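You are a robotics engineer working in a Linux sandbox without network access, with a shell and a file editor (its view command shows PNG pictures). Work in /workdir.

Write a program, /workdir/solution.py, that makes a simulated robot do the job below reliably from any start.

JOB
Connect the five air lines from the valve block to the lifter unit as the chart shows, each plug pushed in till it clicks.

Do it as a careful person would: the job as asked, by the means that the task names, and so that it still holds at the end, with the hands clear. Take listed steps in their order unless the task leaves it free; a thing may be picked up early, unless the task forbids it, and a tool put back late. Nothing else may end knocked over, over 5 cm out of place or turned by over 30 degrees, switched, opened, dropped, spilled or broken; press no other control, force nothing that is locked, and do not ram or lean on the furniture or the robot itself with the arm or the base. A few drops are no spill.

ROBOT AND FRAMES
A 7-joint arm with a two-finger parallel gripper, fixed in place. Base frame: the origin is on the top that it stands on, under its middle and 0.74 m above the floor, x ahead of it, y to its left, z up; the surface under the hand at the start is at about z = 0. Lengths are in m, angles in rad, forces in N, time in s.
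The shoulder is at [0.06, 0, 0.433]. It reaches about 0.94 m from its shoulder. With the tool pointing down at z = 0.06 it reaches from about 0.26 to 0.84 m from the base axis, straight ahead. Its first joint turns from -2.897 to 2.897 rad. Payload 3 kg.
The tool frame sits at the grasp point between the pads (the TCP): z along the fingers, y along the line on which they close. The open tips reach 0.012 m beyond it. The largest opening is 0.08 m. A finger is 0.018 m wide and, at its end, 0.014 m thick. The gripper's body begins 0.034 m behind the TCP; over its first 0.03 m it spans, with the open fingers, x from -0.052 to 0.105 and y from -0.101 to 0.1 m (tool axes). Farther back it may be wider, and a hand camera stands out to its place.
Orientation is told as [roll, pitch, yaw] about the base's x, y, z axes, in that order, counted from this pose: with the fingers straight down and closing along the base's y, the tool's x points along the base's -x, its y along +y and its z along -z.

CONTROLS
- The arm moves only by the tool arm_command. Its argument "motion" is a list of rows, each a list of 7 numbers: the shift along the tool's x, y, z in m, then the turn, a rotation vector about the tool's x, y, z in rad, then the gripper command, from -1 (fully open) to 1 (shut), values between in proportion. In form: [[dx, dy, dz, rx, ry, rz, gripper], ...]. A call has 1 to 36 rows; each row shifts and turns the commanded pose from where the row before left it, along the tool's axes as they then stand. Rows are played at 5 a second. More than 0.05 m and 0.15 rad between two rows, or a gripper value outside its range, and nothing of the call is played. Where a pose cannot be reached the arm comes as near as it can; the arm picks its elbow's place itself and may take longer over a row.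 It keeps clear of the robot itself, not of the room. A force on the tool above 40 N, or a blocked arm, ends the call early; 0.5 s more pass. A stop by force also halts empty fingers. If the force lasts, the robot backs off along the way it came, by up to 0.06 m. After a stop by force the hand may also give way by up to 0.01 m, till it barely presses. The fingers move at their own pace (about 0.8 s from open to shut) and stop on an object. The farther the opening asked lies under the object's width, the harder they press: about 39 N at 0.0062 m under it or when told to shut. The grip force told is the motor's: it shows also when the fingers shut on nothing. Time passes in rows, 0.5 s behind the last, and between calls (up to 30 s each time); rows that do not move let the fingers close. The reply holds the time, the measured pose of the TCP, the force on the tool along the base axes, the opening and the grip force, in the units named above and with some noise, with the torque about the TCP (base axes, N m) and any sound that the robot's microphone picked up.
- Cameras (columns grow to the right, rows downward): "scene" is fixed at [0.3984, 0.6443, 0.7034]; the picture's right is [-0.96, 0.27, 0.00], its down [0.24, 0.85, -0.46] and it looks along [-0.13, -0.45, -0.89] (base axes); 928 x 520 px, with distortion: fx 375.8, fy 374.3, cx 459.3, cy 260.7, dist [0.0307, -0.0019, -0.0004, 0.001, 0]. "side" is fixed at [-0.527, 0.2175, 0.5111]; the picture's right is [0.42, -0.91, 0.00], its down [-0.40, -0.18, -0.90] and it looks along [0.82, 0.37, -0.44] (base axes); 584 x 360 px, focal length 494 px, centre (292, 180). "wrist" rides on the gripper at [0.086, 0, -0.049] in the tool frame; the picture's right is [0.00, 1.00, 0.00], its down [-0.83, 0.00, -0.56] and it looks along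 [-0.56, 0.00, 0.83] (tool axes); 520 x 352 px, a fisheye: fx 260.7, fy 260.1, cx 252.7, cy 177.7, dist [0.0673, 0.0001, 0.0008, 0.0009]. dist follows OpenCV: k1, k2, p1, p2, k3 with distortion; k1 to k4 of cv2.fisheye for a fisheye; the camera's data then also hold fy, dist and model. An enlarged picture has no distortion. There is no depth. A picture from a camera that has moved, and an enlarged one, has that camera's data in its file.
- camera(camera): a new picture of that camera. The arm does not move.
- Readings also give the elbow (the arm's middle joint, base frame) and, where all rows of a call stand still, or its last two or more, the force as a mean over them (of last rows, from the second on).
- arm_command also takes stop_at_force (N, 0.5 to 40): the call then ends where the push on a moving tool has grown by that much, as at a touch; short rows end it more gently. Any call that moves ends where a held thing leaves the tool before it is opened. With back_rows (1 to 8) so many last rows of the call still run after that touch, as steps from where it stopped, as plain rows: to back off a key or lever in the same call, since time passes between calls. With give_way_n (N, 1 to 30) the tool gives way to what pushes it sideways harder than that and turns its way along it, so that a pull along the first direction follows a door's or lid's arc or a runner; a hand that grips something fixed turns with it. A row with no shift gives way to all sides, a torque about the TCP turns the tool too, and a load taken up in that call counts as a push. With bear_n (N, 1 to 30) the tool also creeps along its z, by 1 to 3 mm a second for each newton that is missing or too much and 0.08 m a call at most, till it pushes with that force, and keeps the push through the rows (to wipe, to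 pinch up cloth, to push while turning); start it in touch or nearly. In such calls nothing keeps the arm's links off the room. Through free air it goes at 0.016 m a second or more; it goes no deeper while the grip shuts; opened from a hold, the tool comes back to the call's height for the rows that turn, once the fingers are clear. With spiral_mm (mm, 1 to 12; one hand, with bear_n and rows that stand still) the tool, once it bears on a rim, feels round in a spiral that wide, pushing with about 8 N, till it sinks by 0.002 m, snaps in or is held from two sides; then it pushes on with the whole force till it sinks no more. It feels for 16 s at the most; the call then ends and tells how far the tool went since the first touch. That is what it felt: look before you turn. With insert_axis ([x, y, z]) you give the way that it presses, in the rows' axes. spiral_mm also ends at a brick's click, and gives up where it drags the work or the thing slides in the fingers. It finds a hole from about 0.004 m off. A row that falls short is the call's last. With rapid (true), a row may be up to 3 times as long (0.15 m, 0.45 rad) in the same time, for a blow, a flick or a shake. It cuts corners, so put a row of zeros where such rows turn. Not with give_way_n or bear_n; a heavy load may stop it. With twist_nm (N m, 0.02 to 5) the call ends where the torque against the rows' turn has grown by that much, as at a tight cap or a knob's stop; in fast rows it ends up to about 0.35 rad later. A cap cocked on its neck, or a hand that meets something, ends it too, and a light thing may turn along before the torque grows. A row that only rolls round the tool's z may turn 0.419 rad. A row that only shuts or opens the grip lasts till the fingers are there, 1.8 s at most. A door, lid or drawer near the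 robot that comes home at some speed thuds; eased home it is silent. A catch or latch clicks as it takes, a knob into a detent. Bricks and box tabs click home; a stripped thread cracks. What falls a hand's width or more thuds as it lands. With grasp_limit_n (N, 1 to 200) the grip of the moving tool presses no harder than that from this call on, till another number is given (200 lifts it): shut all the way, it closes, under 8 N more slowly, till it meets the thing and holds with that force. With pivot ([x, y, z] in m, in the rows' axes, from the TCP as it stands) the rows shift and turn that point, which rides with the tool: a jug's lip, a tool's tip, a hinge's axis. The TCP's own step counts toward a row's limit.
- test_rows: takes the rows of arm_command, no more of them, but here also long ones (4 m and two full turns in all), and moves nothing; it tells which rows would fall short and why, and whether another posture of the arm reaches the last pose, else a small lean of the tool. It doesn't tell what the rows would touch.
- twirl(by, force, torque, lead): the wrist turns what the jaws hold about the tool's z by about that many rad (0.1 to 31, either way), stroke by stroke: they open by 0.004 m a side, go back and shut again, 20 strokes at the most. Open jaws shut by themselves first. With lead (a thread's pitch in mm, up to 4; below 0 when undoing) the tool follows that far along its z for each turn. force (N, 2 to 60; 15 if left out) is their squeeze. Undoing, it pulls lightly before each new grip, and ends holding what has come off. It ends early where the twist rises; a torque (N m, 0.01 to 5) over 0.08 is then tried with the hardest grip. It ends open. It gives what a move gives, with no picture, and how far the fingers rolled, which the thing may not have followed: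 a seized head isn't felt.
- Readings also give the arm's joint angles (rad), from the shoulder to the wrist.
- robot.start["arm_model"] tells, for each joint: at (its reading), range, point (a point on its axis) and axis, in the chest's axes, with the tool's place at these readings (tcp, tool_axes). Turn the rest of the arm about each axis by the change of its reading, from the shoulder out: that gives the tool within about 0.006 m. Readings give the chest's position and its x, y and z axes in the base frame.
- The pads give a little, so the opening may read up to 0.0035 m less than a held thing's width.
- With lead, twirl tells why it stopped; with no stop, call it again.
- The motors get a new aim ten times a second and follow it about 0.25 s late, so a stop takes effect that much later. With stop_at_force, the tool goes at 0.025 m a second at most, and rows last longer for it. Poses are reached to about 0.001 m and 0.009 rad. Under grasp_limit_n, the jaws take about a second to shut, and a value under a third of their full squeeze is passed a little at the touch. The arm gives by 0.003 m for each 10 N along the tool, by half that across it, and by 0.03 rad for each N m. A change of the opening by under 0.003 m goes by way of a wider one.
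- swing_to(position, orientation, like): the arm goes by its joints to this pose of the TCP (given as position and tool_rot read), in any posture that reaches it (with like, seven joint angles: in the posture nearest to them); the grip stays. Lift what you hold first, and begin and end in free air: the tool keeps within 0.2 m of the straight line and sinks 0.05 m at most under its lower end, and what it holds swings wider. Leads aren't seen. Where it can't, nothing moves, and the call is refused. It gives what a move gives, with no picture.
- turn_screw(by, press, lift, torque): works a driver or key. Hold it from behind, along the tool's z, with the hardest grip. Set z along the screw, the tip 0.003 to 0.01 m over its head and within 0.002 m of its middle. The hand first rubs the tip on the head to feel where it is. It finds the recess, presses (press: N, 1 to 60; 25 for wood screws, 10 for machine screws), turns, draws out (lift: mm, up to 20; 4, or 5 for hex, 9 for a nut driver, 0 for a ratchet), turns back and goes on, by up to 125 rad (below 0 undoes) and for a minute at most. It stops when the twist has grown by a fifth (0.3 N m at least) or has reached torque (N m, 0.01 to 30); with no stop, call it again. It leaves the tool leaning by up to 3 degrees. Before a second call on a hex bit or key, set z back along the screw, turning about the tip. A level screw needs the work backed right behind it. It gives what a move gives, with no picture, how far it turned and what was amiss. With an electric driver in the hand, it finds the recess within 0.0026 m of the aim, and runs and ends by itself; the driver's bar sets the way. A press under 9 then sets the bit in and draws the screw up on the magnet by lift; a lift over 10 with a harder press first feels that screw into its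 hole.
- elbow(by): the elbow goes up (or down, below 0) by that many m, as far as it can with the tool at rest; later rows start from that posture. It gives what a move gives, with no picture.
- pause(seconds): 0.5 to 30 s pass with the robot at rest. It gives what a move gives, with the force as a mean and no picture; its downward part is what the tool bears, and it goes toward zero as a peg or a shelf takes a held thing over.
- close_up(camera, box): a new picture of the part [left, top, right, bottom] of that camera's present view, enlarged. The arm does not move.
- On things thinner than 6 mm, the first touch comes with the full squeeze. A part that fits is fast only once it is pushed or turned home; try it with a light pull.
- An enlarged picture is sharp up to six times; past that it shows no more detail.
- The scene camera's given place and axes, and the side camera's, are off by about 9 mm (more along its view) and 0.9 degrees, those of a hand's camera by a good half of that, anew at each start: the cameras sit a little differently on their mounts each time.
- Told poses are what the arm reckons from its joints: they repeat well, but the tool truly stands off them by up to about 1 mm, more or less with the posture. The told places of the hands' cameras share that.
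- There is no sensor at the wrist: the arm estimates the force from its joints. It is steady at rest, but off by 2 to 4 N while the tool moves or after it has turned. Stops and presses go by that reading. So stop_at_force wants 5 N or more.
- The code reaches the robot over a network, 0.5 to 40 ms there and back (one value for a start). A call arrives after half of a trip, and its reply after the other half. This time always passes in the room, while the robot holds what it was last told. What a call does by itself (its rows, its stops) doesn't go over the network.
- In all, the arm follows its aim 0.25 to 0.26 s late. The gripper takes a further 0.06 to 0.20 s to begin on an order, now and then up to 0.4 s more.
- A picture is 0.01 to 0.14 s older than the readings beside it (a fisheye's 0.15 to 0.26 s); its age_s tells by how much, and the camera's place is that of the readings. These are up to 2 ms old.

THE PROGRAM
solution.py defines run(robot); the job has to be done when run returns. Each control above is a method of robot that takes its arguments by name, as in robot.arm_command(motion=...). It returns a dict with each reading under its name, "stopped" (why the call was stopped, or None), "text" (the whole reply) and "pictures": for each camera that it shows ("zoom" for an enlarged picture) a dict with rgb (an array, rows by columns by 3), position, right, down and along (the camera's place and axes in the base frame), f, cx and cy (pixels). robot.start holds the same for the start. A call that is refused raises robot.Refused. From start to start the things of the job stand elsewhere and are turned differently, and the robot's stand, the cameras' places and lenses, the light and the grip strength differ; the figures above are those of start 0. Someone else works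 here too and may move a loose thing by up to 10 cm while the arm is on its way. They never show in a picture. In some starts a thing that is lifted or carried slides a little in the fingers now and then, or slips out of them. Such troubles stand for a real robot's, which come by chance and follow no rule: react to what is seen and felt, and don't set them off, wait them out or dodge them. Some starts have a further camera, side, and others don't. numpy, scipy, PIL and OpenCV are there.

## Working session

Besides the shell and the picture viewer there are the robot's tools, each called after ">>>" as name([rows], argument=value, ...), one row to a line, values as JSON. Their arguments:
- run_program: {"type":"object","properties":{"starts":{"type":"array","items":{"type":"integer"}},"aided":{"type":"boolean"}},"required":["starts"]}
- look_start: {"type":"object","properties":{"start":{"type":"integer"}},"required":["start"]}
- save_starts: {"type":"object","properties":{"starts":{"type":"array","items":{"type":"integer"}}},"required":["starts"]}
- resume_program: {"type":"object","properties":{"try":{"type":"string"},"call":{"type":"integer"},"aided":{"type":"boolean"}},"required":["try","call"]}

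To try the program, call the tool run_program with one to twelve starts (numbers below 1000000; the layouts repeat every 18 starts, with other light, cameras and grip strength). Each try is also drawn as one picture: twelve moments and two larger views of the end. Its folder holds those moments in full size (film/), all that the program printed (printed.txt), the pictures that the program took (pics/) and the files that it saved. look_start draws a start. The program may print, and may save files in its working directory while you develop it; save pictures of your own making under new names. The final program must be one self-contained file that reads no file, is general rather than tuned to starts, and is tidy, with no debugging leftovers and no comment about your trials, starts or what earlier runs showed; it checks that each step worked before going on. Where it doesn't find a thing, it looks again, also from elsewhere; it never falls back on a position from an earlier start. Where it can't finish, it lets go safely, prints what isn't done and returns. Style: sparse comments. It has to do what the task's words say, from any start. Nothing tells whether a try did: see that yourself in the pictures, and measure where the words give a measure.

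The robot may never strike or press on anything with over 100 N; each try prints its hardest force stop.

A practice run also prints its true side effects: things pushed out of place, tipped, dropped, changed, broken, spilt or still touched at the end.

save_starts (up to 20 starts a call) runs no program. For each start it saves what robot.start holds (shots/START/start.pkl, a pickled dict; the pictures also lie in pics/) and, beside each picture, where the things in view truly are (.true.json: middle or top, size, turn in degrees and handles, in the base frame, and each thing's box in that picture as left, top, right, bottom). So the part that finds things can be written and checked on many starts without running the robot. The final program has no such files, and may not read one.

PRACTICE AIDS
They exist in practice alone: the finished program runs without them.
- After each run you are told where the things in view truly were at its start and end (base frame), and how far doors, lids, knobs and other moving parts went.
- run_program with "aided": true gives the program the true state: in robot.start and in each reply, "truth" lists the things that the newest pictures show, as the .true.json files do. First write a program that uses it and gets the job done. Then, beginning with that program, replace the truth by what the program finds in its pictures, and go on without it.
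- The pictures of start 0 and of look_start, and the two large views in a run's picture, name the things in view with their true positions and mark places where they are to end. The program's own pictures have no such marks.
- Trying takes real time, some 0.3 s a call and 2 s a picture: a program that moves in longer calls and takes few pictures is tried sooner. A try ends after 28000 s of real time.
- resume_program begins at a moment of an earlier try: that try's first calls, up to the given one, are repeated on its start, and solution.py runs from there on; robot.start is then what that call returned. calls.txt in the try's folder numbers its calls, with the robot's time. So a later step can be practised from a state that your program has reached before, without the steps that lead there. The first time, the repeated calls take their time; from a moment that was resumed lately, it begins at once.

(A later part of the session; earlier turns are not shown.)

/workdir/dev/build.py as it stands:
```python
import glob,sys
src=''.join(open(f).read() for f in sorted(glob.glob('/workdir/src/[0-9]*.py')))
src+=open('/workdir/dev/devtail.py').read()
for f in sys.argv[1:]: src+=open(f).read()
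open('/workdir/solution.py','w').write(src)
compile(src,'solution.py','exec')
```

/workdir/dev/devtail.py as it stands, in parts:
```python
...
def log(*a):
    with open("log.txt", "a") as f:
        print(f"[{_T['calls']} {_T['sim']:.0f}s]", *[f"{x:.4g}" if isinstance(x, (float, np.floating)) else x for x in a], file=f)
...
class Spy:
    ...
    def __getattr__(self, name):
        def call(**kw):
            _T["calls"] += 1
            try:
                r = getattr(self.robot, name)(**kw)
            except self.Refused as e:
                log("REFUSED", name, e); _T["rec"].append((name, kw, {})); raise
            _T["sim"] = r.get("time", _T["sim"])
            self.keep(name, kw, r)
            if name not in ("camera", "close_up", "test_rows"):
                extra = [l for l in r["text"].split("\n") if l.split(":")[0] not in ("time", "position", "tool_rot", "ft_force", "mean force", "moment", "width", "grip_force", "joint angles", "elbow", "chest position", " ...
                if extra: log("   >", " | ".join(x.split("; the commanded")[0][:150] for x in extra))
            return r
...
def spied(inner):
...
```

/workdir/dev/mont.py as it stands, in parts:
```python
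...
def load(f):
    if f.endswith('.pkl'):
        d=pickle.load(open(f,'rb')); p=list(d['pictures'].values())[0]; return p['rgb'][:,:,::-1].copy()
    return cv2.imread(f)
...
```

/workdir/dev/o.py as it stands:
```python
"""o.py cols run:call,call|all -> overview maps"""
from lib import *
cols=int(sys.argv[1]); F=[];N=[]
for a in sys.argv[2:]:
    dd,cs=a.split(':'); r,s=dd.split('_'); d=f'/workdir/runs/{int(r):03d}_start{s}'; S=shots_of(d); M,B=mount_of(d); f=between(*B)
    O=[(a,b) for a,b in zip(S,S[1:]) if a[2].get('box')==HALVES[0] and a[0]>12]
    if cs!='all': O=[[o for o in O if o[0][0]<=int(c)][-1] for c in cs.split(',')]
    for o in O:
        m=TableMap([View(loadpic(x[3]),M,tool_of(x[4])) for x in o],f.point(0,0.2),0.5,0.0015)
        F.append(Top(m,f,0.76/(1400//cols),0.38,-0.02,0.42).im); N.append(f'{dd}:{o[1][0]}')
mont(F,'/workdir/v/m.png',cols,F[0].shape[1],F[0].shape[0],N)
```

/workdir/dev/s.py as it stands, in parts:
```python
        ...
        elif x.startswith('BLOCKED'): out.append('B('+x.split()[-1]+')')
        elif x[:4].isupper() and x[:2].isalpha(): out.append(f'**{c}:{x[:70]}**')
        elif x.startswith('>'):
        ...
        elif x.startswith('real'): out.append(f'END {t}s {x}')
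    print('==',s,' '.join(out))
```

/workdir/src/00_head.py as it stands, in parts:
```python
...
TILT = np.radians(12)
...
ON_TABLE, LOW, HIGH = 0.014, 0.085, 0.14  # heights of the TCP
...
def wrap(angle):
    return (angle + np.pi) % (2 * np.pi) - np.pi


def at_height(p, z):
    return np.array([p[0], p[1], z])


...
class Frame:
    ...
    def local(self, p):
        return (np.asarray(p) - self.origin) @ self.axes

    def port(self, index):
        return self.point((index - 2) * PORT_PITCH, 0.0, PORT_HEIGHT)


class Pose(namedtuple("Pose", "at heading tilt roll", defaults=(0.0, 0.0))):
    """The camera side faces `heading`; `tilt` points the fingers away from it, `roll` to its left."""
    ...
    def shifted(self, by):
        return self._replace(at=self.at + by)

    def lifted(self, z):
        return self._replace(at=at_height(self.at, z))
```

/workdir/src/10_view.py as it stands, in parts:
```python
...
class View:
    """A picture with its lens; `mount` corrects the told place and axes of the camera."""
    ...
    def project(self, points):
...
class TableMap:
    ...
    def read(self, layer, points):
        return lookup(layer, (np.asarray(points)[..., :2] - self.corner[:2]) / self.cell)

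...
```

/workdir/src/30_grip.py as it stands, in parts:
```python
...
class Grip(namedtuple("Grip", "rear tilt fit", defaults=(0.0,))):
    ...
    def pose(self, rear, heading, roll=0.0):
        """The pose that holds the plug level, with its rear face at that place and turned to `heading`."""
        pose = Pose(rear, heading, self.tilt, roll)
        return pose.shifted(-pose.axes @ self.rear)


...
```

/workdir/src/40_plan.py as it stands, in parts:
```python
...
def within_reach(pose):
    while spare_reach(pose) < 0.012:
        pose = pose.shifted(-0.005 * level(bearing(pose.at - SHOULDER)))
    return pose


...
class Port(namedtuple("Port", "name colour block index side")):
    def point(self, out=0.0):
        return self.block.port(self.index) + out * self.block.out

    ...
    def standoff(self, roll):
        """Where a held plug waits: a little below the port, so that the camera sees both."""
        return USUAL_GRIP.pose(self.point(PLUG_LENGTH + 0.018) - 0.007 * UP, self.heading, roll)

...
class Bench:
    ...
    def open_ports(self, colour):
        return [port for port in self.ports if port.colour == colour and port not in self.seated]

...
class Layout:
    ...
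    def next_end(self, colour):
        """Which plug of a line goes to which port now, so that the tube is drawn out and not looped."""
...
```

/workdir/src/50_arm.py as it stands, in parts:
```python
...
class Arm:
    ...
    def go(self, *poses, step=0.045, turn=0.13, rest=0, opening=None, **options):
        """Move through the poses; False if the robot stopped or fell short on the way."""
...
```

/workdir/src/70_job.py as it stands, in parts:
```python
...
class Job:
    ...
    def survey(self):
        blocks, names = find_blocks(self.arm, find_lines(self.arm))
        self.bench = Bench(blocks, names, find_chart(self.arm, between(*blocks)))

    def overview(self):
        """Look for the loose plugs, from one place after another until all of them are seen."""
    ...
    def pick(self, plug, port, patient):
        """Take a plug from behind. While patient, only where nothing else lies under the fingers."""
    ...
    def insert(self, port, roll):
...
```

```bash
cd /workdir; python dev/s.py 12
```

```text
== 0 [15:OOR: row 5 (row 5: joint 1 at its end (1 is at the shoulder); short by 0.02 m and 0.035 rad)] [18:OOR: row 1 (row 1: joint 1 at its end (1 is at the shoulder); short by 0.038 m and 0.035 rad)] <kgrby> 26:clear ~blu <kgryb> 38:blaE **47:FAILED black it sits badly in the fingers** 54:blaE **63:FAILED black it sits badly in the fingers** 70:blaE **79:FAILED black it sits badly in the fingers** 86:blaE **96:FAILED black it sits badly in the fingers** 103:blaE **113:FAILED black it sits badly in the fingers** <grybk> 120:clear ~bla 132:clear ~red 144:greC ok <gyrbk> 162:gre5 ok 180:yelD B(plug) ~yel^ [189: 5: F changed by as much as was asked] **189:FAILED yellow the fingers do not get down beside it** 193:yelD B(plug) ~yel^ [201: 5: F changed by as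 much as was asked] **201:FAILED yellow the fingers do not get down beside it** 205:yelD B(plug) ~yel^ [212: 7: F changed by as much as was asked] <rybk> 220:redB B(plug) ~red <yrbk> 235:yelD [244:OOR: row 14 (row 14: the arm would meet the robot's body; short by 0.006 m and 0.0 rad)] **244:FAILED yellow it was stopped on the way to its port** 251:yelD ok 278:yel3 ok 296:redB B(plug) ~red^ **305:FAILED red the fingers did not shut on it** 310:redB B(plug) ~red^ 326:redB **332:FAILED red the fingers did not shut on it** 337:redB B(plug) ~red^ 353:redB ok 371:red1 ok 390:blu2 B(plug) ~bla 404:blu2 ok 422:bluA B(reached) ~blu^ [427: 5: F changed by as much as was asked] **427:FAILED blue the fingers do not get down beside it** **431:MISSING plugs** **434:MISSING plugs** 437:bluA B(reached) ~blu^ [442: 4: F changed by as much as was asked] **442:FAILED blue the fingers do not get down beside it** **446:MISSING plugs** **449:MISSING plugs** 452:bluA B(reached) ~blu^ [461: 4: F changed by as much as was asked] 466:bluA B(reached) ~blu^ 480:bluA B(reached) ~blu^ 493:bluA B(reached) ~blu^ 506:bluA B(reached) ~blu^ 519:bluA B(reached) ~blu^ 533:bluA B(reached) ~blu^ 546:bluA B(reached) ~blu^ 559:bluA B(reached) ~blu^ 573:bluA B(reached) ~blu^ 586:bluA B(reached) ~blu^ 600:bluA B(reached) ~blu^ 613:bluA B(reached) ~blu 625:bluA B(reached) ~blu^ 638:bluA B(reached) ~blu^ 652:bluA B(reached) ~blu^ 666:bluA B(reached) ~blu^ 679:bluA B(reached) ~blu^ END 954s real s 1172
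== 11 <rkgyb> 21:clear ~gre^ 34:clear ~gre^ 47:clear ~gre 59:clear ~bla^ 72:redB ok 91:red1 ok 110:blaE **112:FAILED black its plug has moved** 115:blaE **117:FAILED black its plug has moved** **120:MISSING plugs** **123:MISSING plugs** 126:blaE **128:FAILED black its plug has moved** **131:MISSING plugs** **134:MISSING plugs** 137:blaE **139:FAILED black its plug has moved** 142:blaE **144:FAILED black its plug has moved** <gybk> 147:clear ~bla 160:clear ~bla [168:heard: thud, thud, thud] **172:MISSING plugs** **175:MISSING plugs** **178:MISSING plugs** <gyb> 178:greC ok **197:MISSING plugs** **201:MISSING plugs** **204:MISSING plugs** 204:gre5 B(plug) ~yel **219:MISSING plugs** **222:MISSING plugs** **225:MISSING plugs** 225:gre5 B(plug) ~yel **239:MISSING plugs** **242:MISSING plugs** **245:MISSING plugs** 245:gre5 B(plug) ~yel^ **261:MISSING plugs** **265:MISSING plugs** **268:MISSING plugs** <gybk> 268:gre5 [273: 5: F changed by as much as was asked] **273:FAILED green the fingers do not get down beside it** **277:MISSING plugs** **280:MISSING plugs** **283:MISSING plugs** <gyb> 283:gre5 B(plug) ~yel^ **299:MISSING plugs** **303:MISSING plugs** **306:MISSING plugs** <gybk> 306:gre5 B(plug) ~yel^ [314: 1: F passed its limit at 40 N ] **322:MISSING plugs** **325:MISSING plugs** **328:MISSING plugs** <gyb> 328:clear ~yel^ **341:MISSING plugs** **344:MISSING plugs** **347:MISSING plugs** 347:clear ~yel^ **360:MISSING plugs** **363:MISSING plugs** **366:MISSING plugs** 366:gre5 B(plug) ~yel^ **381:MISSING plugs** **384:MISSING plugs** **387:MISSING plugs** <gybk> 387:gre5 [393: 4: F changed by as much as was asked] **393:FAILED green the fingers do not get down beside it** **397:MISSING plugs** **401:MISSING plugs** **404:MISSING plugs** 404:gre5 B(plug) ~yel^ **419:MISSING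 plugs** **422:MISSING plugs** 425:gre5 B(plug) ~yel^ **440:MISSING plugs** **443:MISSING plugs** **446:MISSING plugs** <gyb> 446:gre5 B(plug) ~yel^ **462:MISSING plugs** **465:MISSING plugs** <gybk> 468:gre5 [474: 5: F changed by as much as was asked] **474:FAILED green the fingers do not get down beside it** **478:MISSING plugs** **482:MISSING plugs** **485:MISSING plugs** 485:gre5 B(plug) ~yel^ **500:MISSING plugs** **503:MISSING plugs** **506:MISSING plugs** 506:gre5 B(plug) ~yel^ **521:MISSING plugs** **524:MISSING plugs** **527:MISSING plugs** <gyb> 527:gre5 B(plug) ~yel^ **543:MISSING plugs** **547:MISSING plugs** **550:MISSING plugs** <gybk> 550:gre5 [555: 5: F changed by as much as was asked] **555:FAILED green the fingers do not get down beside it** **559:MISSING plugs** **562:MISSING plugs** 565:gre5 B(plug) ~yel^ **580:MISSING plugs** **583:MISSING plugs** **586:MISSING plugs** 586:gre5 B(plug) ~yel^ **602:MISSING plugs** **606:MISSING plugs** **609:MISSING plugs** 609:gre5 B(plug) ~gre^ **625:MISSING plugs** **628:MISSING plugs** **631:MISSING plugs** <gyb> 631:gre5 [636: 4: F changed by as much as was asked] **636:FAILED green the fingers do not get down beside it** **640:MISSING plugs** **644:MISSING plugs** **647:MISSING plugs** <ybgk> 647:yelD B(plug) ~yel^ **662:MISSING plugs** **665:MISSING plugs** **668:MISSING plugs** 668:yelD B(plug) ~gre^ **683:MISSING plugs** **686:MISSING plugs** **689:MISSING plugs** 689:yelD B(plug) ~gre^ **705:MISSING plugs** **709:MISSING plugs** **712:MISSING plugs** 712:yelD [723:the tool went since the first touch: [-0.0021, -0.0068, 0.0034]] **723:NO CLICK** ok **734:MISSING plugs** **737:MISSING plugs** **740:MISSING plugs** 740:yel3 ok **759:MISSING plugs** **763:MISSING plugs** **766:MISSING plugs** 766:blu2 B(reached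) ~blu **773:FAILED blue the fingers did not shut on it** **778:MISSING plugs** **781:MISSING plugs** **784:MISSING plugs** <bg> 784:blu2 B(reached) ~blu^ **798:MISSING plugs** **802:MISSING plugs** **805:MISSING plugs** <bgk> 805:blu2 B(reached) ~blu^ **819:MISSING plugs** **822:MISSING plugs** **825:MISSING plugs** 825:blu2 ok END 1089s real s 1535
== 3 <rkgby> 21:clear ~gre 33:redB ok 51:red1 ok 70:blaE ok 88:bla4 ok 107:greC ok 125:gre5 ok 144:blu2 ok 163:bluA B(reached) ~blu^ 176:bluA ok 195:yelD [203:heard: thud |  8: the held thing left the tool] **203:FAILED yellow it was stopped on the way to its port** 207:yelD B(plug) ~yel 221:yelD ok 240:yel3 **249:FAILED yellow it sits badly in the fingers** 256:yel3 ok END 382s real s 503.6
== 4 [17:OOR: row 5 (row 5: joint 1 at its end (1 is at the shoulder); short by 0.028 m and 0.052 rad)] [20:OOR: row 1 (row 1: joint 1 at its end (1 is at the shoulder); short by 0.039 m and 0.035 rad)] <rkgyb> 28:clear ~gre^ [36: 4: F changed by as much as was asked] <rkgby> 41:clear ~bla^ [49: 4: F passed its limit at 40 N ] 54:clear ~gre^ 67:redB ok 86:red1 ok 105:blaE B(plug) ~bla **119:MISSING plugs** **123:MISSING plugs** **126:MISSING plugs** 126:bla4 B(reached) ~bla **138:MISSING plugs** **141:MISSING plugs** **144:MISSING plugs** 144:blaE [154:OOR: row 10 (row 10: the arm would meet the robot's body; short by 0.013 m and 0.017 rad)] **154:FAILED black it was stopped on the way to its port** **161:MISSING plugs** **164:MISSING plugs** **167:MISSING plugs** 167:blaE **177:FAILED black it sits badly in the fingers** **184:MISSING plugs** **187:MISSING plugs** <gkby> 190:greC **205:FAILED green its port cannot be reached** **211:MISSING plugs** **215:MISSING plugs** **218:MISSING plugs** <kgby> 218:blaE **227:FAILED black it sits badly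 in the fingers** **234:MISSING plugs** **237:MISSING plugs** **240:MISSING plugs** 240:blaE B(plug) ~blu [250:the forearm leant on something, up to 39 N | hardest press of base, trunk or arm so far: 33 N |  10:] **250:FAILED black its tube is caught** [251:hardest press of base, trunk or arm so far: 33 N] [252:hardest press of base, trunk or arm so far: 33 N |  4: the arm was blocked (arm near the robot's bod] [253:OOR: row 2 (row 2: the arm would meet the robot's body; short by 0.034 m and 0.0 rad) | hardest pres] **255:MISSING plugs** [256:OOR: row 1 (row 1: the arm would meet the robot's body; short by 0.035 m and 0.0 rad) | hardest pres] **258:MISSING plugs** [259:OOR: row 1 (row 1: the arm would meet the robot's body; short by 0.035 m and 0.0 rad) | hardest pres] **261:MISSING plugs** <k> 261:blaE B(reached) **261:FAILED black its tube cannot be reached** [262:OOR: row 1 (row 1: the arm would meet the robot's body; short by 0.035 m and 0.0 rad) | hardest pres] **264:MISSING plugs** [265:OOR: row 1 (row 1: the arm would meet the robot's body; short by 0.035 m and 0.0 rad) | hardest pres] **267:MISSING plugs** [268:OOR: row 1 (row 1: the arm would meet the robot's body; short by 0.035 m and 0.0 rad) | hardest pres] **270:MISSING plugs** 270:bla4 [271:OOR: row 1 (row 1: the arm would meet the robot's body; short by 0.035 m and 0.0 rad) | hardest pres] **272:FAILED black its plug has moved** [273:OOR: row 1 (row 1: the arm would meet the robot's body; short by 0.035 m and 0.0 rad) | hardest pres] **275:MISSING plugs** [276:OOR: row 1 (row 1: the arm would meet the robot's body; short by 0.035 m and 0.0 rad) | hardest pres] **278:MISSING plugs** [279:OOR: row 1 (row 1: the arm would meet the robot's body; short by 0.035 m and 0.0 rad) | hardest pres] **281:MISSING plugs**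 281:blaE B(reached) **281:FAILED black its tube cannot be reached** [282:OOR: row 1 (row 1: the arm would meet the robot's body; short by 0.035 m and 0.0 rad) | hardest pres] **284:MISSING plugs** [285:OOR: row 1 (row 1: the arm would meet the robot's body; short by 0.035 m and 0.0 rad) | hardest pres] **287:MISSING plugs** [288:OOR: row 1 (row 1: the arm would meet the robot's body; short by 0.035 m and 0.0 rad) | hardest pres] **290:MISSING plugs** 290:blaE B(reached) **290:FAILED black its tube cannot be reached** [291:OOR: row 1 (row 1: the arm would meet the robot's body; short by 0.035 m and 0.0 rad) | hardest pres] **293:MISSING plugs** [294:OOR: row 1 (row 1: the arm would meet the robot's body; short by 0.035 m and 0.0 rad) | hardest pres] **296:MISSING plugs** [297:OOR: row 1 (row 1: the arm would meet the robot's body; short by 0.035 m and 0.0 rad) | hardest pres] **299:MISSING plugs** 299:blaE B(reached) **299:FAILED black its tube cannot be reached** [300:OOR: row 1 (row 1: the arm would meet the robot's body; short by 0.035 m and 0.0 rad) | hardest pres] **302:MISSING plugs** [303:OOR: row 1 (row 1: the arm would meet the robot's body; short by 0.035 m and 0.0 rad) | hardest pres] **305:MISSING plugs** [306:OOR: row 1 (row 1: the arm would meet the robot's body; short by 0.035 m and 0.0 rad) | hardest pres] **308:MISSING plugs** 308:blaE B(reached) **308:FAILED black its tube cannot be reached** [309:OOR: row 1 (row 1: the arm would meet the robot's body; short by 0.035 m and 0.0 rad) | hardest pres] **311:MISSING plugs** [312:OOR: row 1 (row 1: the arm would meet the robot's body; short by 0.035 m and 0.0 rad) | hardest pres] **314:MISSING plugs** [315:OOR: row 1 (row 1: the arm would meet the robot's body; short by 0.035 m and 0.0 rad) | hardest pres] **317:MISSING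 plugs** 317:blaE B(reached) **317:FAILED black its tube cannot be reached** [318:OOR: row 1 (row 1: the arm would meet the robot's body; short by 0.035 m and 0.0 rad) | hardest pres] **320:MISSING plugs** [321:OOR: row 1 (row 1: the arm would meet the robot's body; short by 0.035 m and 0.0 rad) | hardest pres] **323:MISSING plugs** [324:OOR: row 1 (row 1: the arm would meet the robot's body; short by 0.035 m and 0.0 rad) | hardest pres] **326:MISSING plugs** 326:blaE B(reached) **326:FAILED black its tube cannot be reached** [327:OOR: row 1 (row 1: the arm would meet the robot's body; short by 0.035 m and 0.0 rad) | hardest pres] **329:MISSING plugs** [330:OOR: row 1 (row 1: the arm would meet the robot's body; short by 0.035 m and 0.0 rad) | hardest pres] **332:MISSING plugs** [333:OOR: row 1 (row 1: the arm would meet the robot's body; short by 0.035 m and 0.0 rad) | hardest pres] **335:MISSING plugs** 335:blaE B(reached) **335:FAILED black its tube cannot be reached** [336:OOR: row 1 (row 1: the arm would meet the robot's body; short by 0.035 m and 0.0 rad) | hardest pres] **338:MISSING plugs** [339:OOR: row 1 (row 1: the arm would meet the robot's body; short by 0.035 m and 0.0 rad) | hardest pres] **341:MISSING plugs** [342:OOR: row 1 (row 1: the arm would meet the robot's body; short by 0.035 m and 0.0 rad) | hardest pres] **344:MISSING plugs** 344:bla4 [345:OOR: row 1 (row 1: the arm would meet the robot's body; short by 0.035 m and 0.0 rad) | hardest pres] **346:FAILED black its plug has moved** [347:OOR: row 1 (row 1: the arm would meet the robot's body; short by 0.035 m and 0.0 rad) | hardest pres] **349:MISSING plugs** [350:OOR: row 1 (row 1: the arm would meet the robot's body; short by 0.035 m and 0.0 rad) | hardest pres] **352:MISSING plugs** [353:OOR: row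 1 (row 1: the arm would meet the robot's body; short by 0.035 m and 0.0 rad) | hardest pres] **355:MISSING plugs** 355:blaE B(reached) **355:FAILED black its tube cannot be reached** [356:OOR: row 1 (row 1: the arm would meet the robot's body; short by 0.035 m and 0.0 rad) | hardest pres] **358:MISSING plugs** [359:OOR: row 1 (row 1: the arm would meet the robot's body; short by 0.035 m and 0.0 rad) | hardest pres] **361:MISSING plugs** [362:OOR: row 1 (row 1: the arm would meet the robot's body; short by 0.035 m and 0.0 rad) | hardest pres] **364:MISSING plugs** 364:blaE B(reached) **364:FAILED black its tube cannot be reached** [365:OOR: row 1 (row 1: the arm would meet the robot's body; short by 0.035 m and 0.0 rad) | hardest pres] **367:MISSING plugs** [368:OOR: row 1 (row 1: the arm would meet the robot's body; short by 0.035 m and 0.0 rad) | hardest pres] **370:MISSING plugs** [371:OOR: row 1 (row 1: the arm would meet the robot's body; short by 0.035 m and 0.0 rad) | hardest pres] **373:MISSING plugs** 373:blaE B(reached) **373:FAILED black its tube cannot be reached** [374:OOR: row 1 (row 1: the arm would meet the robot's body; short by 0.035 m and 0.0 rad) | hardest pres] **376:MISSING plugs** [377:OOR: row 1 (row 1: the arm would meet the robot's body; short by 0.035 m and 0.0 rad) | hardest pres] **379:MISSING plugs** [380:OOR: row 1 (row 1: the arm would meet the robot's body; short by 0.035 m and 0.0 rad) | hardest pres] **382:MISSING plugs** 382:blaE B(reached) **382:FAILED black its tube cannot be reached** [383:OOR: row 1 (row 1: the arm would meet the robot's body; short by 0.035 m and 0.0 rad) | hardest pres] **385:MISSING plugs** [386:OOR: row 1 (row 1: the arm would meet the robot's body; short by 0.035 m and 0.0 rad) | hardest pres] **388:MISSING plugs**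 [389:OOR: row 1 (row 1: the arm would meet the robot's body; short by 0.035 m and 0.0 rad) | hardest pres] **391:MISSING plugs** 391:blaE B(reached) **391:FAILED black its tube cannot be reached** [392:OOR: row 1 (row 1: the arm would meet the robot's body; short by 0.035 m and 0.0 rad) | hardest pres] **394:MISSING plugs** [395:OOR: row 1 (row 1: the arm would meet the robot's body; short by 0.035 m and 0.0 rad) | hardest pres] **397:MISSING plugs** [398:OOR: row 1 (row 1: the arm would meet the robot's body; short by 0.035 m and 0.0 rad) | hardest pres] **400:MISSING plugs** 400:blaE B(reached) **400:FAILED black its tube cannot be reached** [401:OOR: row 1 (row 1: the arm would meet the robot's body; short by 0.035 m and 0.0 rad) | hardest pres] **403:MISSING plugs** [404:OOR: row 1 (row 1: the arm would meet the robot's body; short by 0.035 m and 0.0 rad) | hardest pres] **406:MISSING plugs** [407:OOR: row 1 (row 1: the arm would meet the robot's body; short by 0.035 m and 0.0 rad) | hardest pres] **409:MISSING plugs** 409:bla4 [410:OOR: row 1 (row 1: the arm would meet the robot's body; short by 0.035 m and 0.0 rad) | hardest pres] **411:FAILED black its plug has moved** [412:OOR: row 1 (row 1: the arm would meet the robot's body; short by 0.035 m and 0.0 rad) | hardest pres] **414:MISSING plugs** [415:OOR: row 1 (row 1: the arm would meet the robot's body; short by 0.035 m and 0.0 rad) | hardest pres] **417:MISSING plugs** [418:OOR: row 1 (row 1: the arm would meet the robot's body; short by 0.035 m and 0.0 rad) | hardest pres] **420:MISSING plugs** 420:blaE B(reached) **420:FAILED black its tube cannot be reached** [421:OOR: row 1 (row 1: the arm would meet the robot's body; short by 0.035 m and 0.0 rad) | hardest pres] **423:MISSING plugs** [424:OOR: row 1 (row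 1: the arm would meet the robot's body; short by 0.035 m and 0.0 rad) | hardest pres] **426:MISSING plugs** [427:OOR: row 1 (row 1: the arm would meet the robot's body; short by 0.035 m and 0.0 rad) | hardest pres] **429:MISSING plugs** 429:blaE B(reached) **429:FAILED black its tube cannot be reached** [430:OOR: row 1 (row 1: the arm would meet the robot's body; short by 0.035 m and 0.0 rad) | hardest pres] **432:MISSING plugs** [433:OOR: row 1 (row 1: the arm would meet the robot's body; short by 0.035 m and 0.0 rad) | hardest pres] **435:MISSING plugs** [436:OOR: row 1 (row 1: the arm would meet the robot's body; short by 0.035 m and 0.0 rad) | hardest pres] **438:MISSING plugs** 438:bla4 B(reached) ~bla^ [440:OOR: row 1 (row 1: the arm would meet the robot's body; short by 0.035 m and 0.0 rad) | hardest pres] [442:hardest press of base, trunk or arm so far: 33 N] [443:hardest press of base, trunk or arm so far: 33 N] [444:hardest press of base, trunk or arm so far: 33 N] [445:hardest press of base, trunk or arm so far: 33 N] [446:hardest press of base, trunk or arm so far: 33 N] [447:hardest press of base, trunk or arm so far: 33 N] [448:hardest press of base, trunk or arm so far: 33 N] [449:hardest press of base, trunk or arm so far: 33 N] **451:MISSING plugs** [452:hardest press of base, trunk or arm so far: 33 N] **454:MISSING plugs** [455:hardest press of base, trunk or arm so far: 33 N] **457:MISSING plugs** <gbyk> 457:greC [458:hardest press of base, trunk or arm so far: 33 N] [461:hardest press of base, trunk or arm so far: 33 N] [462:hardest press of base, trunk or arm so far: 33 N] [463:hardest press of base, trunk or arm so far: 33 N] [464:hardest press of base, trunk or arm so far: 33 N] [466:hardest press of base, trunk or arm so far: 33 N] [468:hardest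 press of base, trunk or arm so far: 33 N] ok [470:hardest press of base, trunk or arm so far: 33 N] [471:hardest press of base, trunk or arm so far: 33 N] [472:hardest press of base, trunk or arm so far: 33 N] [473:hardest press of base, trunk or arm so far: 33 N] [474:hardest press of base, trunk or arm so far: 33 N] **476:MISSING plugs** [477:hardest press of base, trunk or arm so far: 33 N] **479:MISSING plugs** [480:hardest press of base, trunk or arm so far: 33 N] <gybk> 482:gre5 [483:hardest press of base, trunk or arm so far: 33 N] B(plug) ~gre^ [486:hardest press of base, trunk or arm so far: 33 N] [488:hardest press of base, trunk or arm so far: 33 N] [489:hardest press of base, trunk or arm so far: 33 N] [490:hardest press of base, trunk or arm so far: 33 N] [491:hardest press of base, trunk or arm so far: 33 N] [492:hardest press of base, trunk or arm so far: 33 N] [493:hardest press of base, trunk or arm so far: 33 N] [494:hardest press of base, trunk or arm so far: 33 N] [495:hardest press of base, trunk or arm so far: 33 N] **497:MISSING plugs** [498:OOR: row 1 | hardest press of base, trunk or arm so far: 33 N] [499:hardest press of base, trunk or arm so far: 33 N] **501:MISSING plugs** [502:hardest press of base, trunk or arm so far: 33 N] **504:MISSING plugs** <gbyk> 504:gre5 [505:hardest press of base, trunk or arm so far: 33 N] B(plug) ~gre [508:hardest press of base, trunk or arm so far: 33 N] [510:hardest press of base, trunk or arm so far: 33 N] [511:hardest press of base, trunk or arm so far: 33 N] [512:hardest press of base, trunk or arm so far: 33 N] [513:hardest press of base, trunk or arm so far: 33 N] [514:hardest press of base, trunk or arm so far: 33 N] [515:hardest press of base, trunk or arm so far: 33 N] [516:hardest press of base, trunk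 or arm so far: 33 N] **518:MISSING plugs** [519:hardest press of base, trunk or arm so far: 33 N] **521:MISSING plugs** [522:hardest press of base, trunk or arm so far: 33 N] 524:gre5 [525:hardest press of base, trunk or arm so far: 33 N] [528:hardest press of base, trunk or arm so far: 33 N] [529:hardest press of base, trunk or arm so far: 33 N] [530:hardest press of base, trunk or arm so far: 33 N] [532:hardest press of base, trunk or arm so far: 33 N] [534:hardest press of base, trunk or arm so far: 33 N] ok [536:hardest press of base, trunk or arm so far: 33 N] [537:hardest press of base, trunk or arm so far: 33 N] [538:hardest press of base, trunk or arm so far: 33 N] [539:hardest press of base, trunk or arm so far: 33 N] [540:hardest press of base, trunk or arm so far: 33 N] **542:MISSING plugs** [543:OOR: row 1 | hardest press of base, trunk or arm so far: 33 N] [544:hardest press of base, trunk or arm so far: 33 N] **546:MISSING plugs** [547:hardest press of base, trunk or arm so far: 33 N] **549:MISSING plugs** 549:blu2 [550:hardest press of base, trunk or arm so far: 33 N] B(plug) ~blu^ [554:hardest press of base, trunk or arm so far: 33 N] [556:hardest press of base, trunk or arm so far: 33 N] [557:hardest press of base, trunk or arm so far: 33 N] [558:hardest press of base, trunk or arm so far: 33 N] [559:hardest press of base, trunk or arm so far: 33 N] [560:hardest press of base, trunk or arm so far: 33 N] [561:hardest press of base, trunk or arm so far: 33 N] [562:hardest press of base, trunk or arm so far: 33 N] [563:OOR: row 2 (row 2: the arm would meet the robot's body; short by 0.013 m and 0.0 rad) | hardest pres] **565:MISSING plugs** [566:OOR: row 1 (row 1: the arm would meet the robot's body; short by 0.012 m and 0.0 rad) | hardest pres] **568:MISSING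 plugs** [569:OOR: row 1 (row 1: the arm would meet the robot's body; short by 0.013 m and 0.0 rad) | hardest pres] **571:MISSING plugs** <b> 571:blu2 [572:OOR: row 1 (row 1: the arm would meet the robot's body; short by 0.013 m and 0.0 rad) | hardest pres] B(plug) ~blu^ [575:OOR: row 1 (row 1: the arm would meet the robot's body; short by 0.013 m and 0.0 rad) | hardest pres] [577:hardest press of base, trunk or arm so far: 33 N] [578:hardest press of base, trunk or arm so far: 33 N] [579:hardest press of base, trunk or arm so far: 33 N] [580:hardest press of base, trunk or arm so far: 33 N] [581:hardest press of base, trunk or arm so far: 33 N] [582:hardest press of base, trunk or arm so far: 33 N] [583:heard: thud, thud | hardest press of base, trunk or arm so far: 33 N] [584:hardest press of base, trunk or arm so far: 33 N] **586:MISSING plugs** [587:hardest press of base, trunk or arm so far: 33 N] **589:MISSING plugs** [590:hardest press of base, trunk or arm so far: 33 N] **592:MISSING plugs** <byk> 592:blu2 [593:hardest press of base, trunk or arm so far: 33 N] [596:hardest press of base, trunk or arm so far: 33 N] [597:hardest press of base, trunk or arm so far: 33 N] [598:hardest press of base, trunk or arm so far: 33 N] [600:hardest press of base, trunk or arm so far: 33 N] [602:hardest press of base, trunk or arm so far: 33 N] ok [604:hardest press of base, trunk or arm so far: 33 N] [605:hardest press of base, trunk or arm so far: 33 N] [606:hardest press of base, trunk or arm so far: 33 N] [607:hardest press of base, trunk or arm so far: 33 N] [608:hardest press of base, trunk or arm so far: 33 N] **610:MISSING plugs** [611:hardest press of base, trunk or arm so far: 33 N] **613:MISSING plugs** [614:hardest press of base, trunk or arm so far: 33 N] **616:MISSING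 plugs** <by> 616:bluA B(reached) ~blu^ [618:hardest press of base, trunk or arm so far: 33 N] [620:hardest press of base, trunk or arm so far: 33 N] [621:hardest press of base, trunk or arm so far: 33 N] [622:hardest press of base, trunk or arm so far: 33 N] [623:hardest press of base, trunk or arm so far: 33 N] [624:hardest press of base, trunk or arm so far: 33 N] [625:hardest press of base, trunk or arm so far: 33 N] [626:hardest press of base, trunk or arm so far: 33 N] [627:hardest press of base, trunk or arm so far: 33 N] **629:MISSING plugs** [630:hardest press of base, trunk or arm so far: 33 N] **632:MISSING plugs** [633:hardest press of base, trunk or arm so far: 33 N] **635:MISSING plugs** 635:bluA [636:hardest press of base, trunk or arm so far: 33 N] B(plug) ~blu^ [642:hardest press of base, trunk or arm so far: 33 N] [644:hardest press of base, trunk or arm so far: 33 N] [645:hardest press of base, trunk or arm so far: 33 N] [646:hardest press of base, trunk or arm so far: 33 N] [647:hardest press of base, trunk or arm so far: 33 N] [648:hardest press of base, trunk or arm so far: 33 N] [649:hardest press of base, trunk or arm so far: 33 N] [650:hardest press of base, trunk or arm so far: 33 N] [651:hardest press of base, trunk or arm so far: 33 N] **653:MISSING plugs** [654:hardest press of base, trunk or arm so far: 33 N] **656:MISSING plugs** [657:hardest press of base, trunk or arm so far: 33 N] **659:MISSING plugs** 659:bluA [660:hardest press of base, trunk or arm so far: 33 N] [663:hardest press of base, trunk or arm so far: 33 N] [664:hardest press of base, trunk or arm so far: 33 N] [665:hardest press of base, trunk or arm so far: 33 N] [667:OOR: row 6 (row 6: the arm would meet the robot's body; short by 0.011 m and 0.035 rad) | hardest pr] **667:FAILED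 blue it was stopped on the way to its port** [668:hardest press of base, trunk or arm so far: 33 N] [669:hardest press of base, trunk or arm so far: 33 N] [670:hardest press of base, trunk or arm so far: 33 N] [671:hardest press of base, trunk or arm so far: 33 N] [672:hardest press of base, trunk or arm so far: 33 N] **674:MISSING plugs** [675:OOR: row 1 | hardest press of base, trunk or arm so far: 33 N] [676:hardest press of base, trunk or arm so far: 33 N] **678:MISSING plugs** [679:hardest press of base, trunk or arm so far: 33 N] **681:MISSING plugs** 681:bluA [682:hardest press of base, trunk or arm so far: 33 N] [685:hardest press of base, trunk or arm so far: 33 N] [686:hardest press of base, trunk or arm so far: 33 N] [687:hardest press of base, trunk or arm so far: 33 N] [689:hardest press of base, trunk or arm so far: 33 N] [691:hardest press of base, trunk or arm so far: 33 N] ok [693:hardest press of base, trunk or arm so far: 33 N] [694:hardest press of base, trunk or arm so far: 33 N] [695:hardest press of base, trunk or arm so far: 33 N] [696:hardest press of base, trunk or arm so far: 33 N] [697:hardest press of base, trunk or arm so far: 33 N] **699:MISSING plugs** [700:hardest press of base, trunk or arm so far: 33 N] **702:MISSING plugs** [703:hardest press of base, trunk or arm so far: 33 N] **705:MISSING plugs** <yk> 705:yelD [706:hardest press of base, trunk or arm so far: 33 N] [709:hardest press of base, trunk or arm so far: 33 N] [710:hardest press of base, trunk or arm so far: 33 N] [711:hardest press of base, trunk or arm so far: 33 N] [713:OOR: row 19 (row 19: the arm would meet the robot's body; short by 0.006 m and 0.0 rad) | hardest pr] **713:FAILED yellow it was stopped on the way to its port** [714:hardest press of base, trunk or arm so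 far: 33 N] [715:hardest press of base, trunk or arm so far: 33 N] [716:hardest press of base, trunk or arm so far: 33 N] [717:hardest press of base, trunk or arm so far: 33 N] [718:hardest press of base, trunk or arm so far: 33 N] **720:MISSING plugs** [721:hardest press of base, trunk or arm so far: 33 N] **723:MISSING plugs** [724:hardest press of base, trunk or arm so far: 33 N] **726:MISSING plugs** <y> 726:yel3 [727:hardest press of base, trunk or arm so far: 33 N] [730:hardest press of base, trunk or arm so far: 33 N] [731:hardest press of base, trunk or arm so far: 33 N] [732:hardest press of base, trunk or arm so far: 33 N] [734:hardest press of base, trunk or arm so far: 33 N] [736:hardest press of base, trunk or arm so far: 33 N] ok [738:hardest press of base, trunk or arm so far: 33 N] [739:hardest press of base, trunk or arm so far: 33 N] [740:hardest press of base, trunk or arm so far: 33 N] [741:hardest press of base, trunk or arm so far: 33 N] END 780s real s 1117
```

```bash
cd /workdir; python - <<'E'
s=open('dev/s.py').read()
s=s.replace("    print('==',s,' '.join(out))","    t=' '.join(out); print('==',s,t if len(t)<1100 else t[:1000]+' ... '+t[-60:])")
s=s.replace("        elif x[:4].isupper()","        elif x.startswith('MISSING'): out.append('M')\n        elif x[:4].isupper()")
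s=s.replace("x[:70]","x.replace('FAILED ','').replace('the fingers ','')[:40]").replace("[:100]","[:70]")
open('dev/s.py','w').write(s)
s=open('dev/devtail.py').read()
s=s.replace('"stops so far"))','"stops so far", "hardest press"))')
open('dev/devtail.py','w').write(s)
E
grep -E "^\[(47|63) " runs/012_start0/log.txt | cut -c1-170; grep -E "^\[(105|108|109|126|127|177|243|244|245|246) " runs/012_start4/log.txt | grep -vE "plug (blue|yellow|green)"| cut -c1-170;  grep -E "^\[(110|115|147|148|160|161) " runs/012_start11/log.txt | grep -vE "plug (blue|yellow|green)" | cut -c1-170;  grep -E "^\[(249) |seat" runs/012_start3/log.txt | cut -c1-170; python - <<'E'
import pickle
R=pickle.load(open('/workdir/runs/012_start4/rec.pkl','rb'))
for i in (249,250,252): r=R[i][2]; print(i,r['position'],r['tool_rot'],r['joint angles'],r['elbow'],r['stopped'])
E
cd dev; python o.py 3 12_11:59,110,160,225 12_4:105,119 12_0:180,205,466,480,493,506
```

```text
[47 57s] grip [-1.   1.1  0. ] 0.8151 0.5759 err [ 0.8  0.8 -0.2] -0.8 port [-0.3  0.  -0. ] roll 0
[47 57s] FAILED black it sits badly in the fingers
[47 57s] put down [0.187 0.095 0.019]
[63 81s] grip [ 0.1  0.9 -0.6] 0.6142 0.52 err [0.6 0.5 0.3] -0.4 port [-0.  -0.   0.1] roll 0
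[63 81s] FAILED black it sits badly in the fingers
[63 81s] put down [0.187 0.095 0.019]
[105 150s]   plug black [0.121 0.094] -55.18 0.8142 80
[105 150s]   plug black [0.114 0.125] -75.14 0.7973 80
[105 150s] ===== order black green blue yellow
[105 150s] connect black E
[108 154s] shift black -5.153 [0.019 0.16 ] [0.009 0.175] [171.   0.   0.] False
[126 180s]   plug black [0.077 0.086] -73.59 0.9575 71
[126 180s] MISSING plugs
[126 180s] ===== order black green blue yellow
[126 180s] connect black 4
[126 180s] BLOCKED its plug cannot be reached
[127 180s] shift black -8.501 [-0.033  0.178] [0.037 0.171] [217.   0.   0.] False
[177 251s] grip [ 1.7 -1.2 -0.5] 1.522 0.4759 err [-0.9 -1.6 -0.4] -0.6 port [ 0.1 -0.   0.2] roll 0
[177 251s] FAILED black it sits badly in the fingers
[177 251s] put down [0.187 0.095 0.019]
[243 318s] shift blue -2.494 [0.258 0.256] [0.1   0.001] [72.  0.  0.] False
[110 150s]   plug black [0.051 0.089] -30.21 0.5845 80
[110 150s]   plug black [0.054 0.112] -89.77 0.5754 80
[110 150s] ===== order black green yellow blue
[110 150s] connect black E
[115 155s]   plug black [0.054 0.112] -89.99 0.5984 80
[115 155s]   plug black [0.052 0.089] -30.07 0.592 80
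[115 155s] ===== order black green yellow blue
[115 155s] connect black E
[147 185s]   plug black [0.053 0.112] -88.14 0.5599 80
[147 185s]   plug black [0.052 0.09 ] -29.67 0.5587 80
[147 185s] ===== order green yellow blue black
[147 185s] clear black
[148 185s] shift black -25.94 [-0.012  0.193] [0.083 0.154] [187.   0.   0.] False
[160 208s]   plug black [0.068 0.304] -139.8 0.9665 80
[160 208s]   plug black [0.045 0.105] -88.02 0.8777 80
[160 208s] ===== order green yellow blue black
[160 208s] clear black
[161 208s] shift black -22.26 [-0.039  0.174] [0.04 0.17] [211.   0.   0.] False
[249 340s] grip [-0.9  1.  -4.3] -6.254 0.5695 err [ 0.2  0.5 -0.8] -0.7 port [ 0.  -0.  -0.4] roll 0
[249 340s] FAILED yellow it sits badly in the fingers
[249 340s] put down [-0.128  0.2    0.019]
[274 380s]   seat 1 red 0.5 0.858
[274 380s]   seat 2 blue 0.5 0.9347
[274 380s]   seat 3 yellow 1 0.8712
[274 380s]   seat 4 black 0.5 0.8443
[274 380s]   seat 5 green 0.5 0.9746
[276 382s]   seat A blue -1 0.9386
[276 382s]   seat B red -0.5 0.8958
[276 382s]   seat C green -1 0.8876
[276 382s]   seat D yellow -1 0.8403
[276 382s]   seat E black -2.5 0.7909
249 [-0.0881, 0.4249, 0.013] [0.002, 0.0, 0.009] [2.159, 0.789, -0.096, 2.299, 0.883, 0.087, 1.201] [-0.09, 0.239, 0.5982] None
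250 [-0.1578, 0.359, 0.0172] [0.002, 0.0, 0.009] [2.307, 0.752, -0.017, 2.381, 0.953, 0.012, 1.332] [-0.124, 0.2059, 0.607] stopped in row 10: the arm was blocked (forearm on the robot's body); the commanded pose is now the measured one
252 [-0.158, 0.3595, 0.0631] [0.003, 0.0, 0.009] [2.218, 0.585, -0.023, 2.527, 0.384, 0.03, 1.806] [-0.0848, 0.1949, 0.6509] stopped in row 4: the arm was blocked (arm near the robot's body); the commanded pose is now the measured one
```

View /workdir/v/m.png

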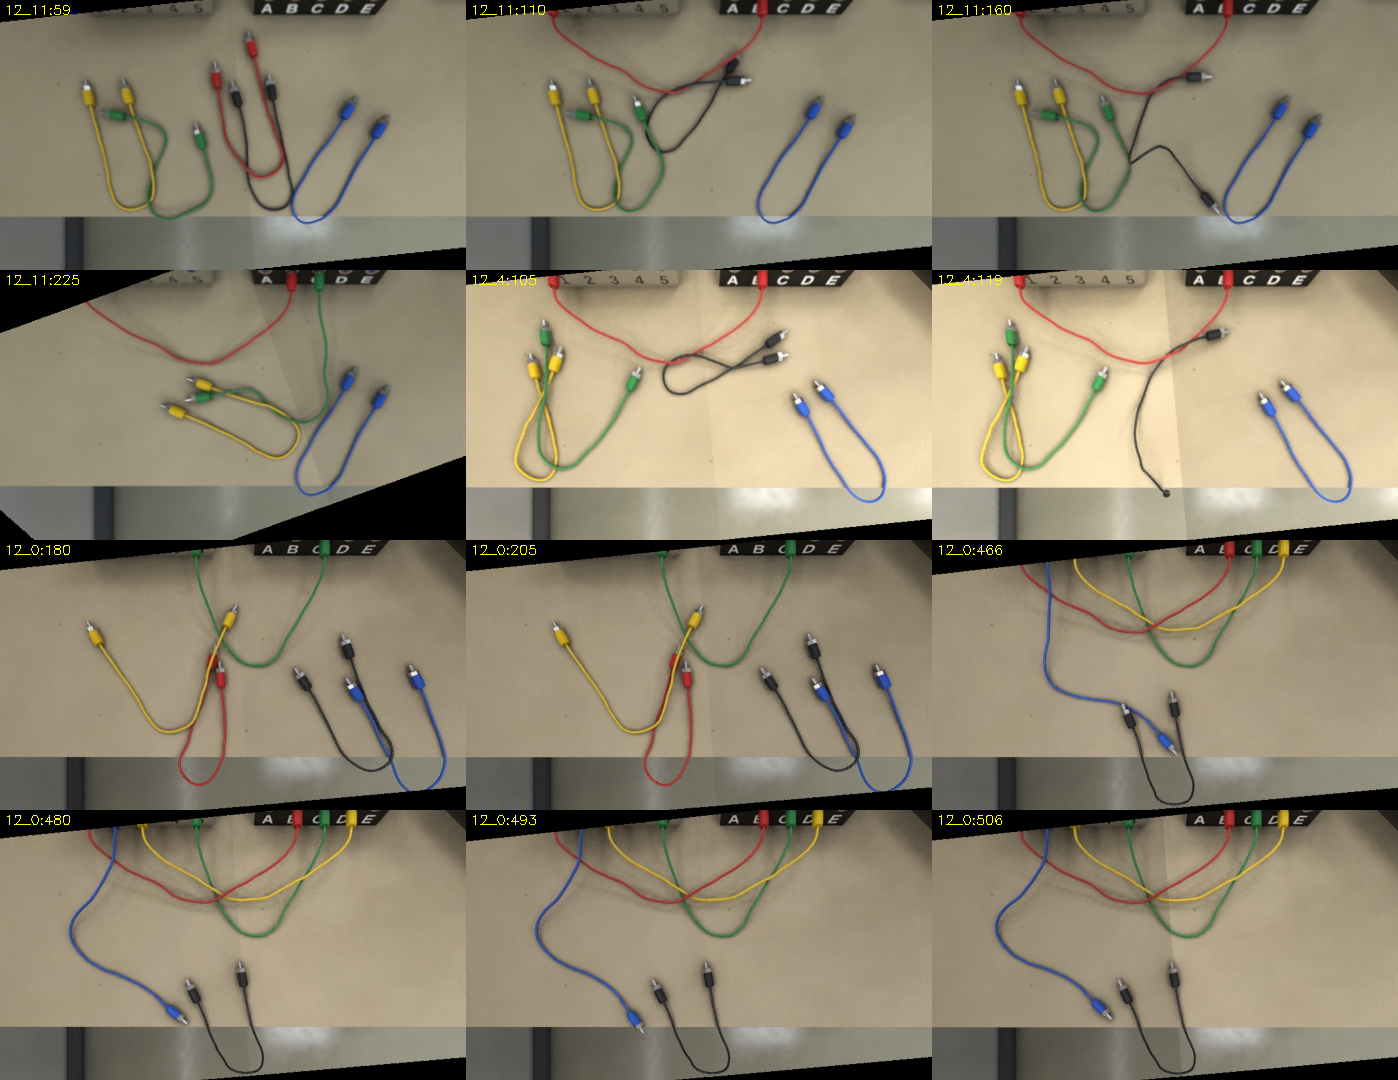

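```bash
cd /workdir; cat > dev/x4.py <<'E'
def run(robot):
    job = Job(robot); job.survey(); arm, bench = job.arm, job.bench; f = bench.frame
    def tell(tag, colour):
        r = robot.camera(camera="scene"); v = View(r["pictures"]["scene"]); c = v.project(f.point(0, 0.15, 0.2))
        r = robot.close_up(camera="scene", box=[int(max(0, c[0] - 170)), int(max(0, c[1] - 150)), int(min(927, c[0] + 170)), int(min(519, c[1] + 150))])
        log("T", tag, f.local(arm.pose.at), *[f"{f.local(t['centre'])} {np.degrees(wrap(np.radians(t['yaw'] - 90) - f.heading)):.0f} {t['tilt']}" for t in r["truth"] if t["name"] == colour + " plug"])
    for colour, which, spot in (("yellow", 0, (-0.13, 0.2)), ("green", 1, (-0.13, 0.22)), ("blue", 0, (-0.16, 0.22))):
        L = job.overview()
        plug = sorted(L.loose[colour], key=curl)[which]; port = bench.open_ports(colour)[1]
        mate = sorted(L.loose[colour], key=curl)[1 - which]
        job.pick(plug, port, False)
        top = arm.pose._replace(at=at_height(mate.point(-0.04), 0.3))
        arm.go(arm.pose.lifted(0.05), within_reach(top), step=0.03); tell("mid", colour)
        arm.go(within_reach(top.lifted(0.47)), step=0.03, rest=2); tell("top", colour)
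        S = f.point(*spot); end = port.standoff(0).lifted(LOW + 0.01).shifted(0.04 * f.out)
        arm.go(end._replace(at=at_height(S, 0.47) - 0.04 * f.out), step=0.02, rest=5); tell("over", colour)
        a = arm.pose.at
        P = [end._replace(at=at_height(a + (end.at - a) * x, z)) for x, z in ((0, 0.41), (0.3, 0.35), (0.6, 0.27), (0.85, 0.18), (1, 0.095))]
        arm.go(*P[:3], step=0.02); tell("half", colour)
        arm.go(*P[3:], port.standoff(0).lifted(LOW), port.standoff(0), step=0.02, rest=2); tell("down", colour)
        job.insert(port, 0)
        L = job.overview(); plug, port = L.next_end(colour)
        job.pick(plug, port, False)
        g = port.standoff(0)
        arm.go(arm.pose.lifted(0.05), Pose(at_height((arm.pose.at + g.at) / 2 + 0.04 * f.right, 0.17), (arm.pose.heading + g.heading) / 2, TILT), g.shifted(0.03 * f.out).lifted(0.14), g.lifted(LOW), g, step=0.025, rest=2)
        job.insert(port, 0)
    job.overview()
run = spied(run)
E
python dev/build.py dev/x4.py
```

```text
(no output)
```

>>> run_program(starts=[3,0], aided=true)

```text
start 3: the program ran to its end; ended at 222 s after 168 calls; force stops 0; side effects: none; picture: runs/013_start3/film.png
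truly, at the start (base frame, m): red air line middle [0.544, 0.328, 0.003]; red plug middle [0.587, 0.216, 0.008], turned -173.0 degrees; red plug middle [0.527, 0.209, 0.008], turned -173.0 degrees; blue air line middle [0.329, 0.388, 0.003]; blue plug middle [0.364, 0.274, 0.008], turned -177.0 degrees; blue plug middle [0.305, 0.271, 0.008], turned -177.0 degrees; yellow air line middle [0.773, 0.301, 0.003]; yellow plug middle [0.829, 0.195, 0.008], turned -166.0 degrees; yellow plug middle [0.771, 0.181, 0.008], turned -166.0 degrees; black air line middle [0.456, 0.373, 0.003]; black plug middle [0.48, 0.255, 0.008], turned 177.0 degrees; black plug middle [0.42, 0.258, 0.008], turned 177.0 degrees; green air line middle [0.65, 0.302, 0.003]; green plug middle [0.693, 0.19, 0.008], turned -174.0 degrees; green plug middle [0.633, 0.183, 0.008], turned -174.0 degrees; air line chart middle [0.448, -0.134, 0.133], turned 175.0 degrees
truly, at the end (base frame, m): red air line middle [0.544, 0.328, 0.003]; red plug middle [0.587, 0.216, 0.008], turned -174.0 degrees; red plug middle [0.527, 0.209, 0.008], turned -174.0 degrees; blue air line middle [0.608, 0.214, 0.022]; blue plug middle [0.725, 0.114, 0.042], turned -180.0 degrees; blue plug middle [0.495, 0.114, 0.042], turned -180.0 degrees; yellow air line middle [0.529, 0.194, 0.025]; yellow plug middle [0.685, 0.114, 0.042], turned -179.0 degrees; yellow plug middle [0.375, 0.114, 0.042], turned 180.0 degrees; black air line middle [0.456, 0.373, 0.003]; black plug middle [0.482, 0.255, 0.007], turned 177.0 degrees; black plug middle [0.42, 0.258, 0.008], turned 177.0 degrees; green air line middle [0.528, 0.189, 0.022]; green plug middle [0.415, 0.114, 0.042], turned 180.0 degrees; green plug middle [0.605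, 0.114, 0.042], turned -180.0 degrees

start 0: the program crashed; ended at 200 s after 170 calls; force stops 0; side effects: al blue plug0 is still touched; al yellow tube is still touched; picture: runs/013_start0/film.png
truly, at the start (base frame, m): red air line middle [0.128, 0.663, 0.003]; red plug middle [0.233, 0.606, 0.008], turned -133.0 degrees; red plug middle [0.193, 0.562, 0.008], turned -133.0 degrees; blue air line middle [0.01, 0.408, 0.003]; blue plug middle [0.107, 0.338, 0.008], turned -140.0 degrees; blue plug middle [0.061, 0.3, 0.008], turned -140.0 degrees; yellow air line middle [0.234, 0.724, 0.005]; yellow plug middle [0.347, 0.681, 0.007], turned -128.0 degrees; yellow plug middle [0.315, 0.641, 0.007], turned -121.0 degrees; black air line middle [0.089, 0.512, 0.003]; black plug middle [0.207, 0.491, 0.008], turned -114.0 degrees; black plug middle [0.183, 0.437, 0.008], turned -114.0 degrees; green air line middle [0.283, 0.672, 0.003]; green plug middle [0.384, 0.606, 0.008], turned -139.0 degrees; green plug middle [0.338, 0.567, 0.008], turned -134.0 degrees
truly, at the end (base frame, m): red air line middle [0.129, 0.662, 0.003]; red plug middle [0.235, 0.604, 0.008], turned -132.0 degrees; red plug middle [0.193, 0.562, 0.008], turned -133.0 degrees; blue air line middle [0.152, 0.479, 0.067]; blue plug middle [0.16, 0.374, 0.08], turned -109.0 degrees; blue plug middle [0.234, 0.395, 0.042], turned -135.0 degrees; yellow air line middle [0.21, 0.465, 0.055]; yellow plug middle [0.368, 0.53, 0.042], turned -134.0 degrees; yellow plug middle [0.149, 0.312, 0.044], turned -139.0 degrees; black air line middle [0.089, 0.512, 0.003]; black plug middle [0.208, 0.492, 0.008], turned -115.0 degrees; black plug middle [0.183,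 0.436, 0.008], turned -114.0 degrees; green air line middle [0.198, 0.478, 0.028]; green plug middle [0.177, 0.339, 0.042], turned -135.0 degrees; green plug middle [0.312, 0.473, 0.042], turned -135.0 degrees; air line chart middle [0.473, 0.311, 0.133], turned -126.0 degrees
Traceback (most recent call last):
  File "solution.py", line 1474, in wrapped
    inner(Spy(robot))
    ~~~~~^^^^^^^^^^^^
  File "solution.py", line 1507, in run
    job.insert(port, 0)
    ~~~~~~~~~~^^^^^^^^^
  File "solution.py", line 1310, in insert
    if self.push_in(port, roll, force):
       ~~~~~~~~~~~~^^^^^^^^^^^^^^^^^^^
  File "solution.py", line 1292, in push_in
    raise Failed("it sits badly in the fingers")
<run_path>.Failed: it sits badly in the fingers
```

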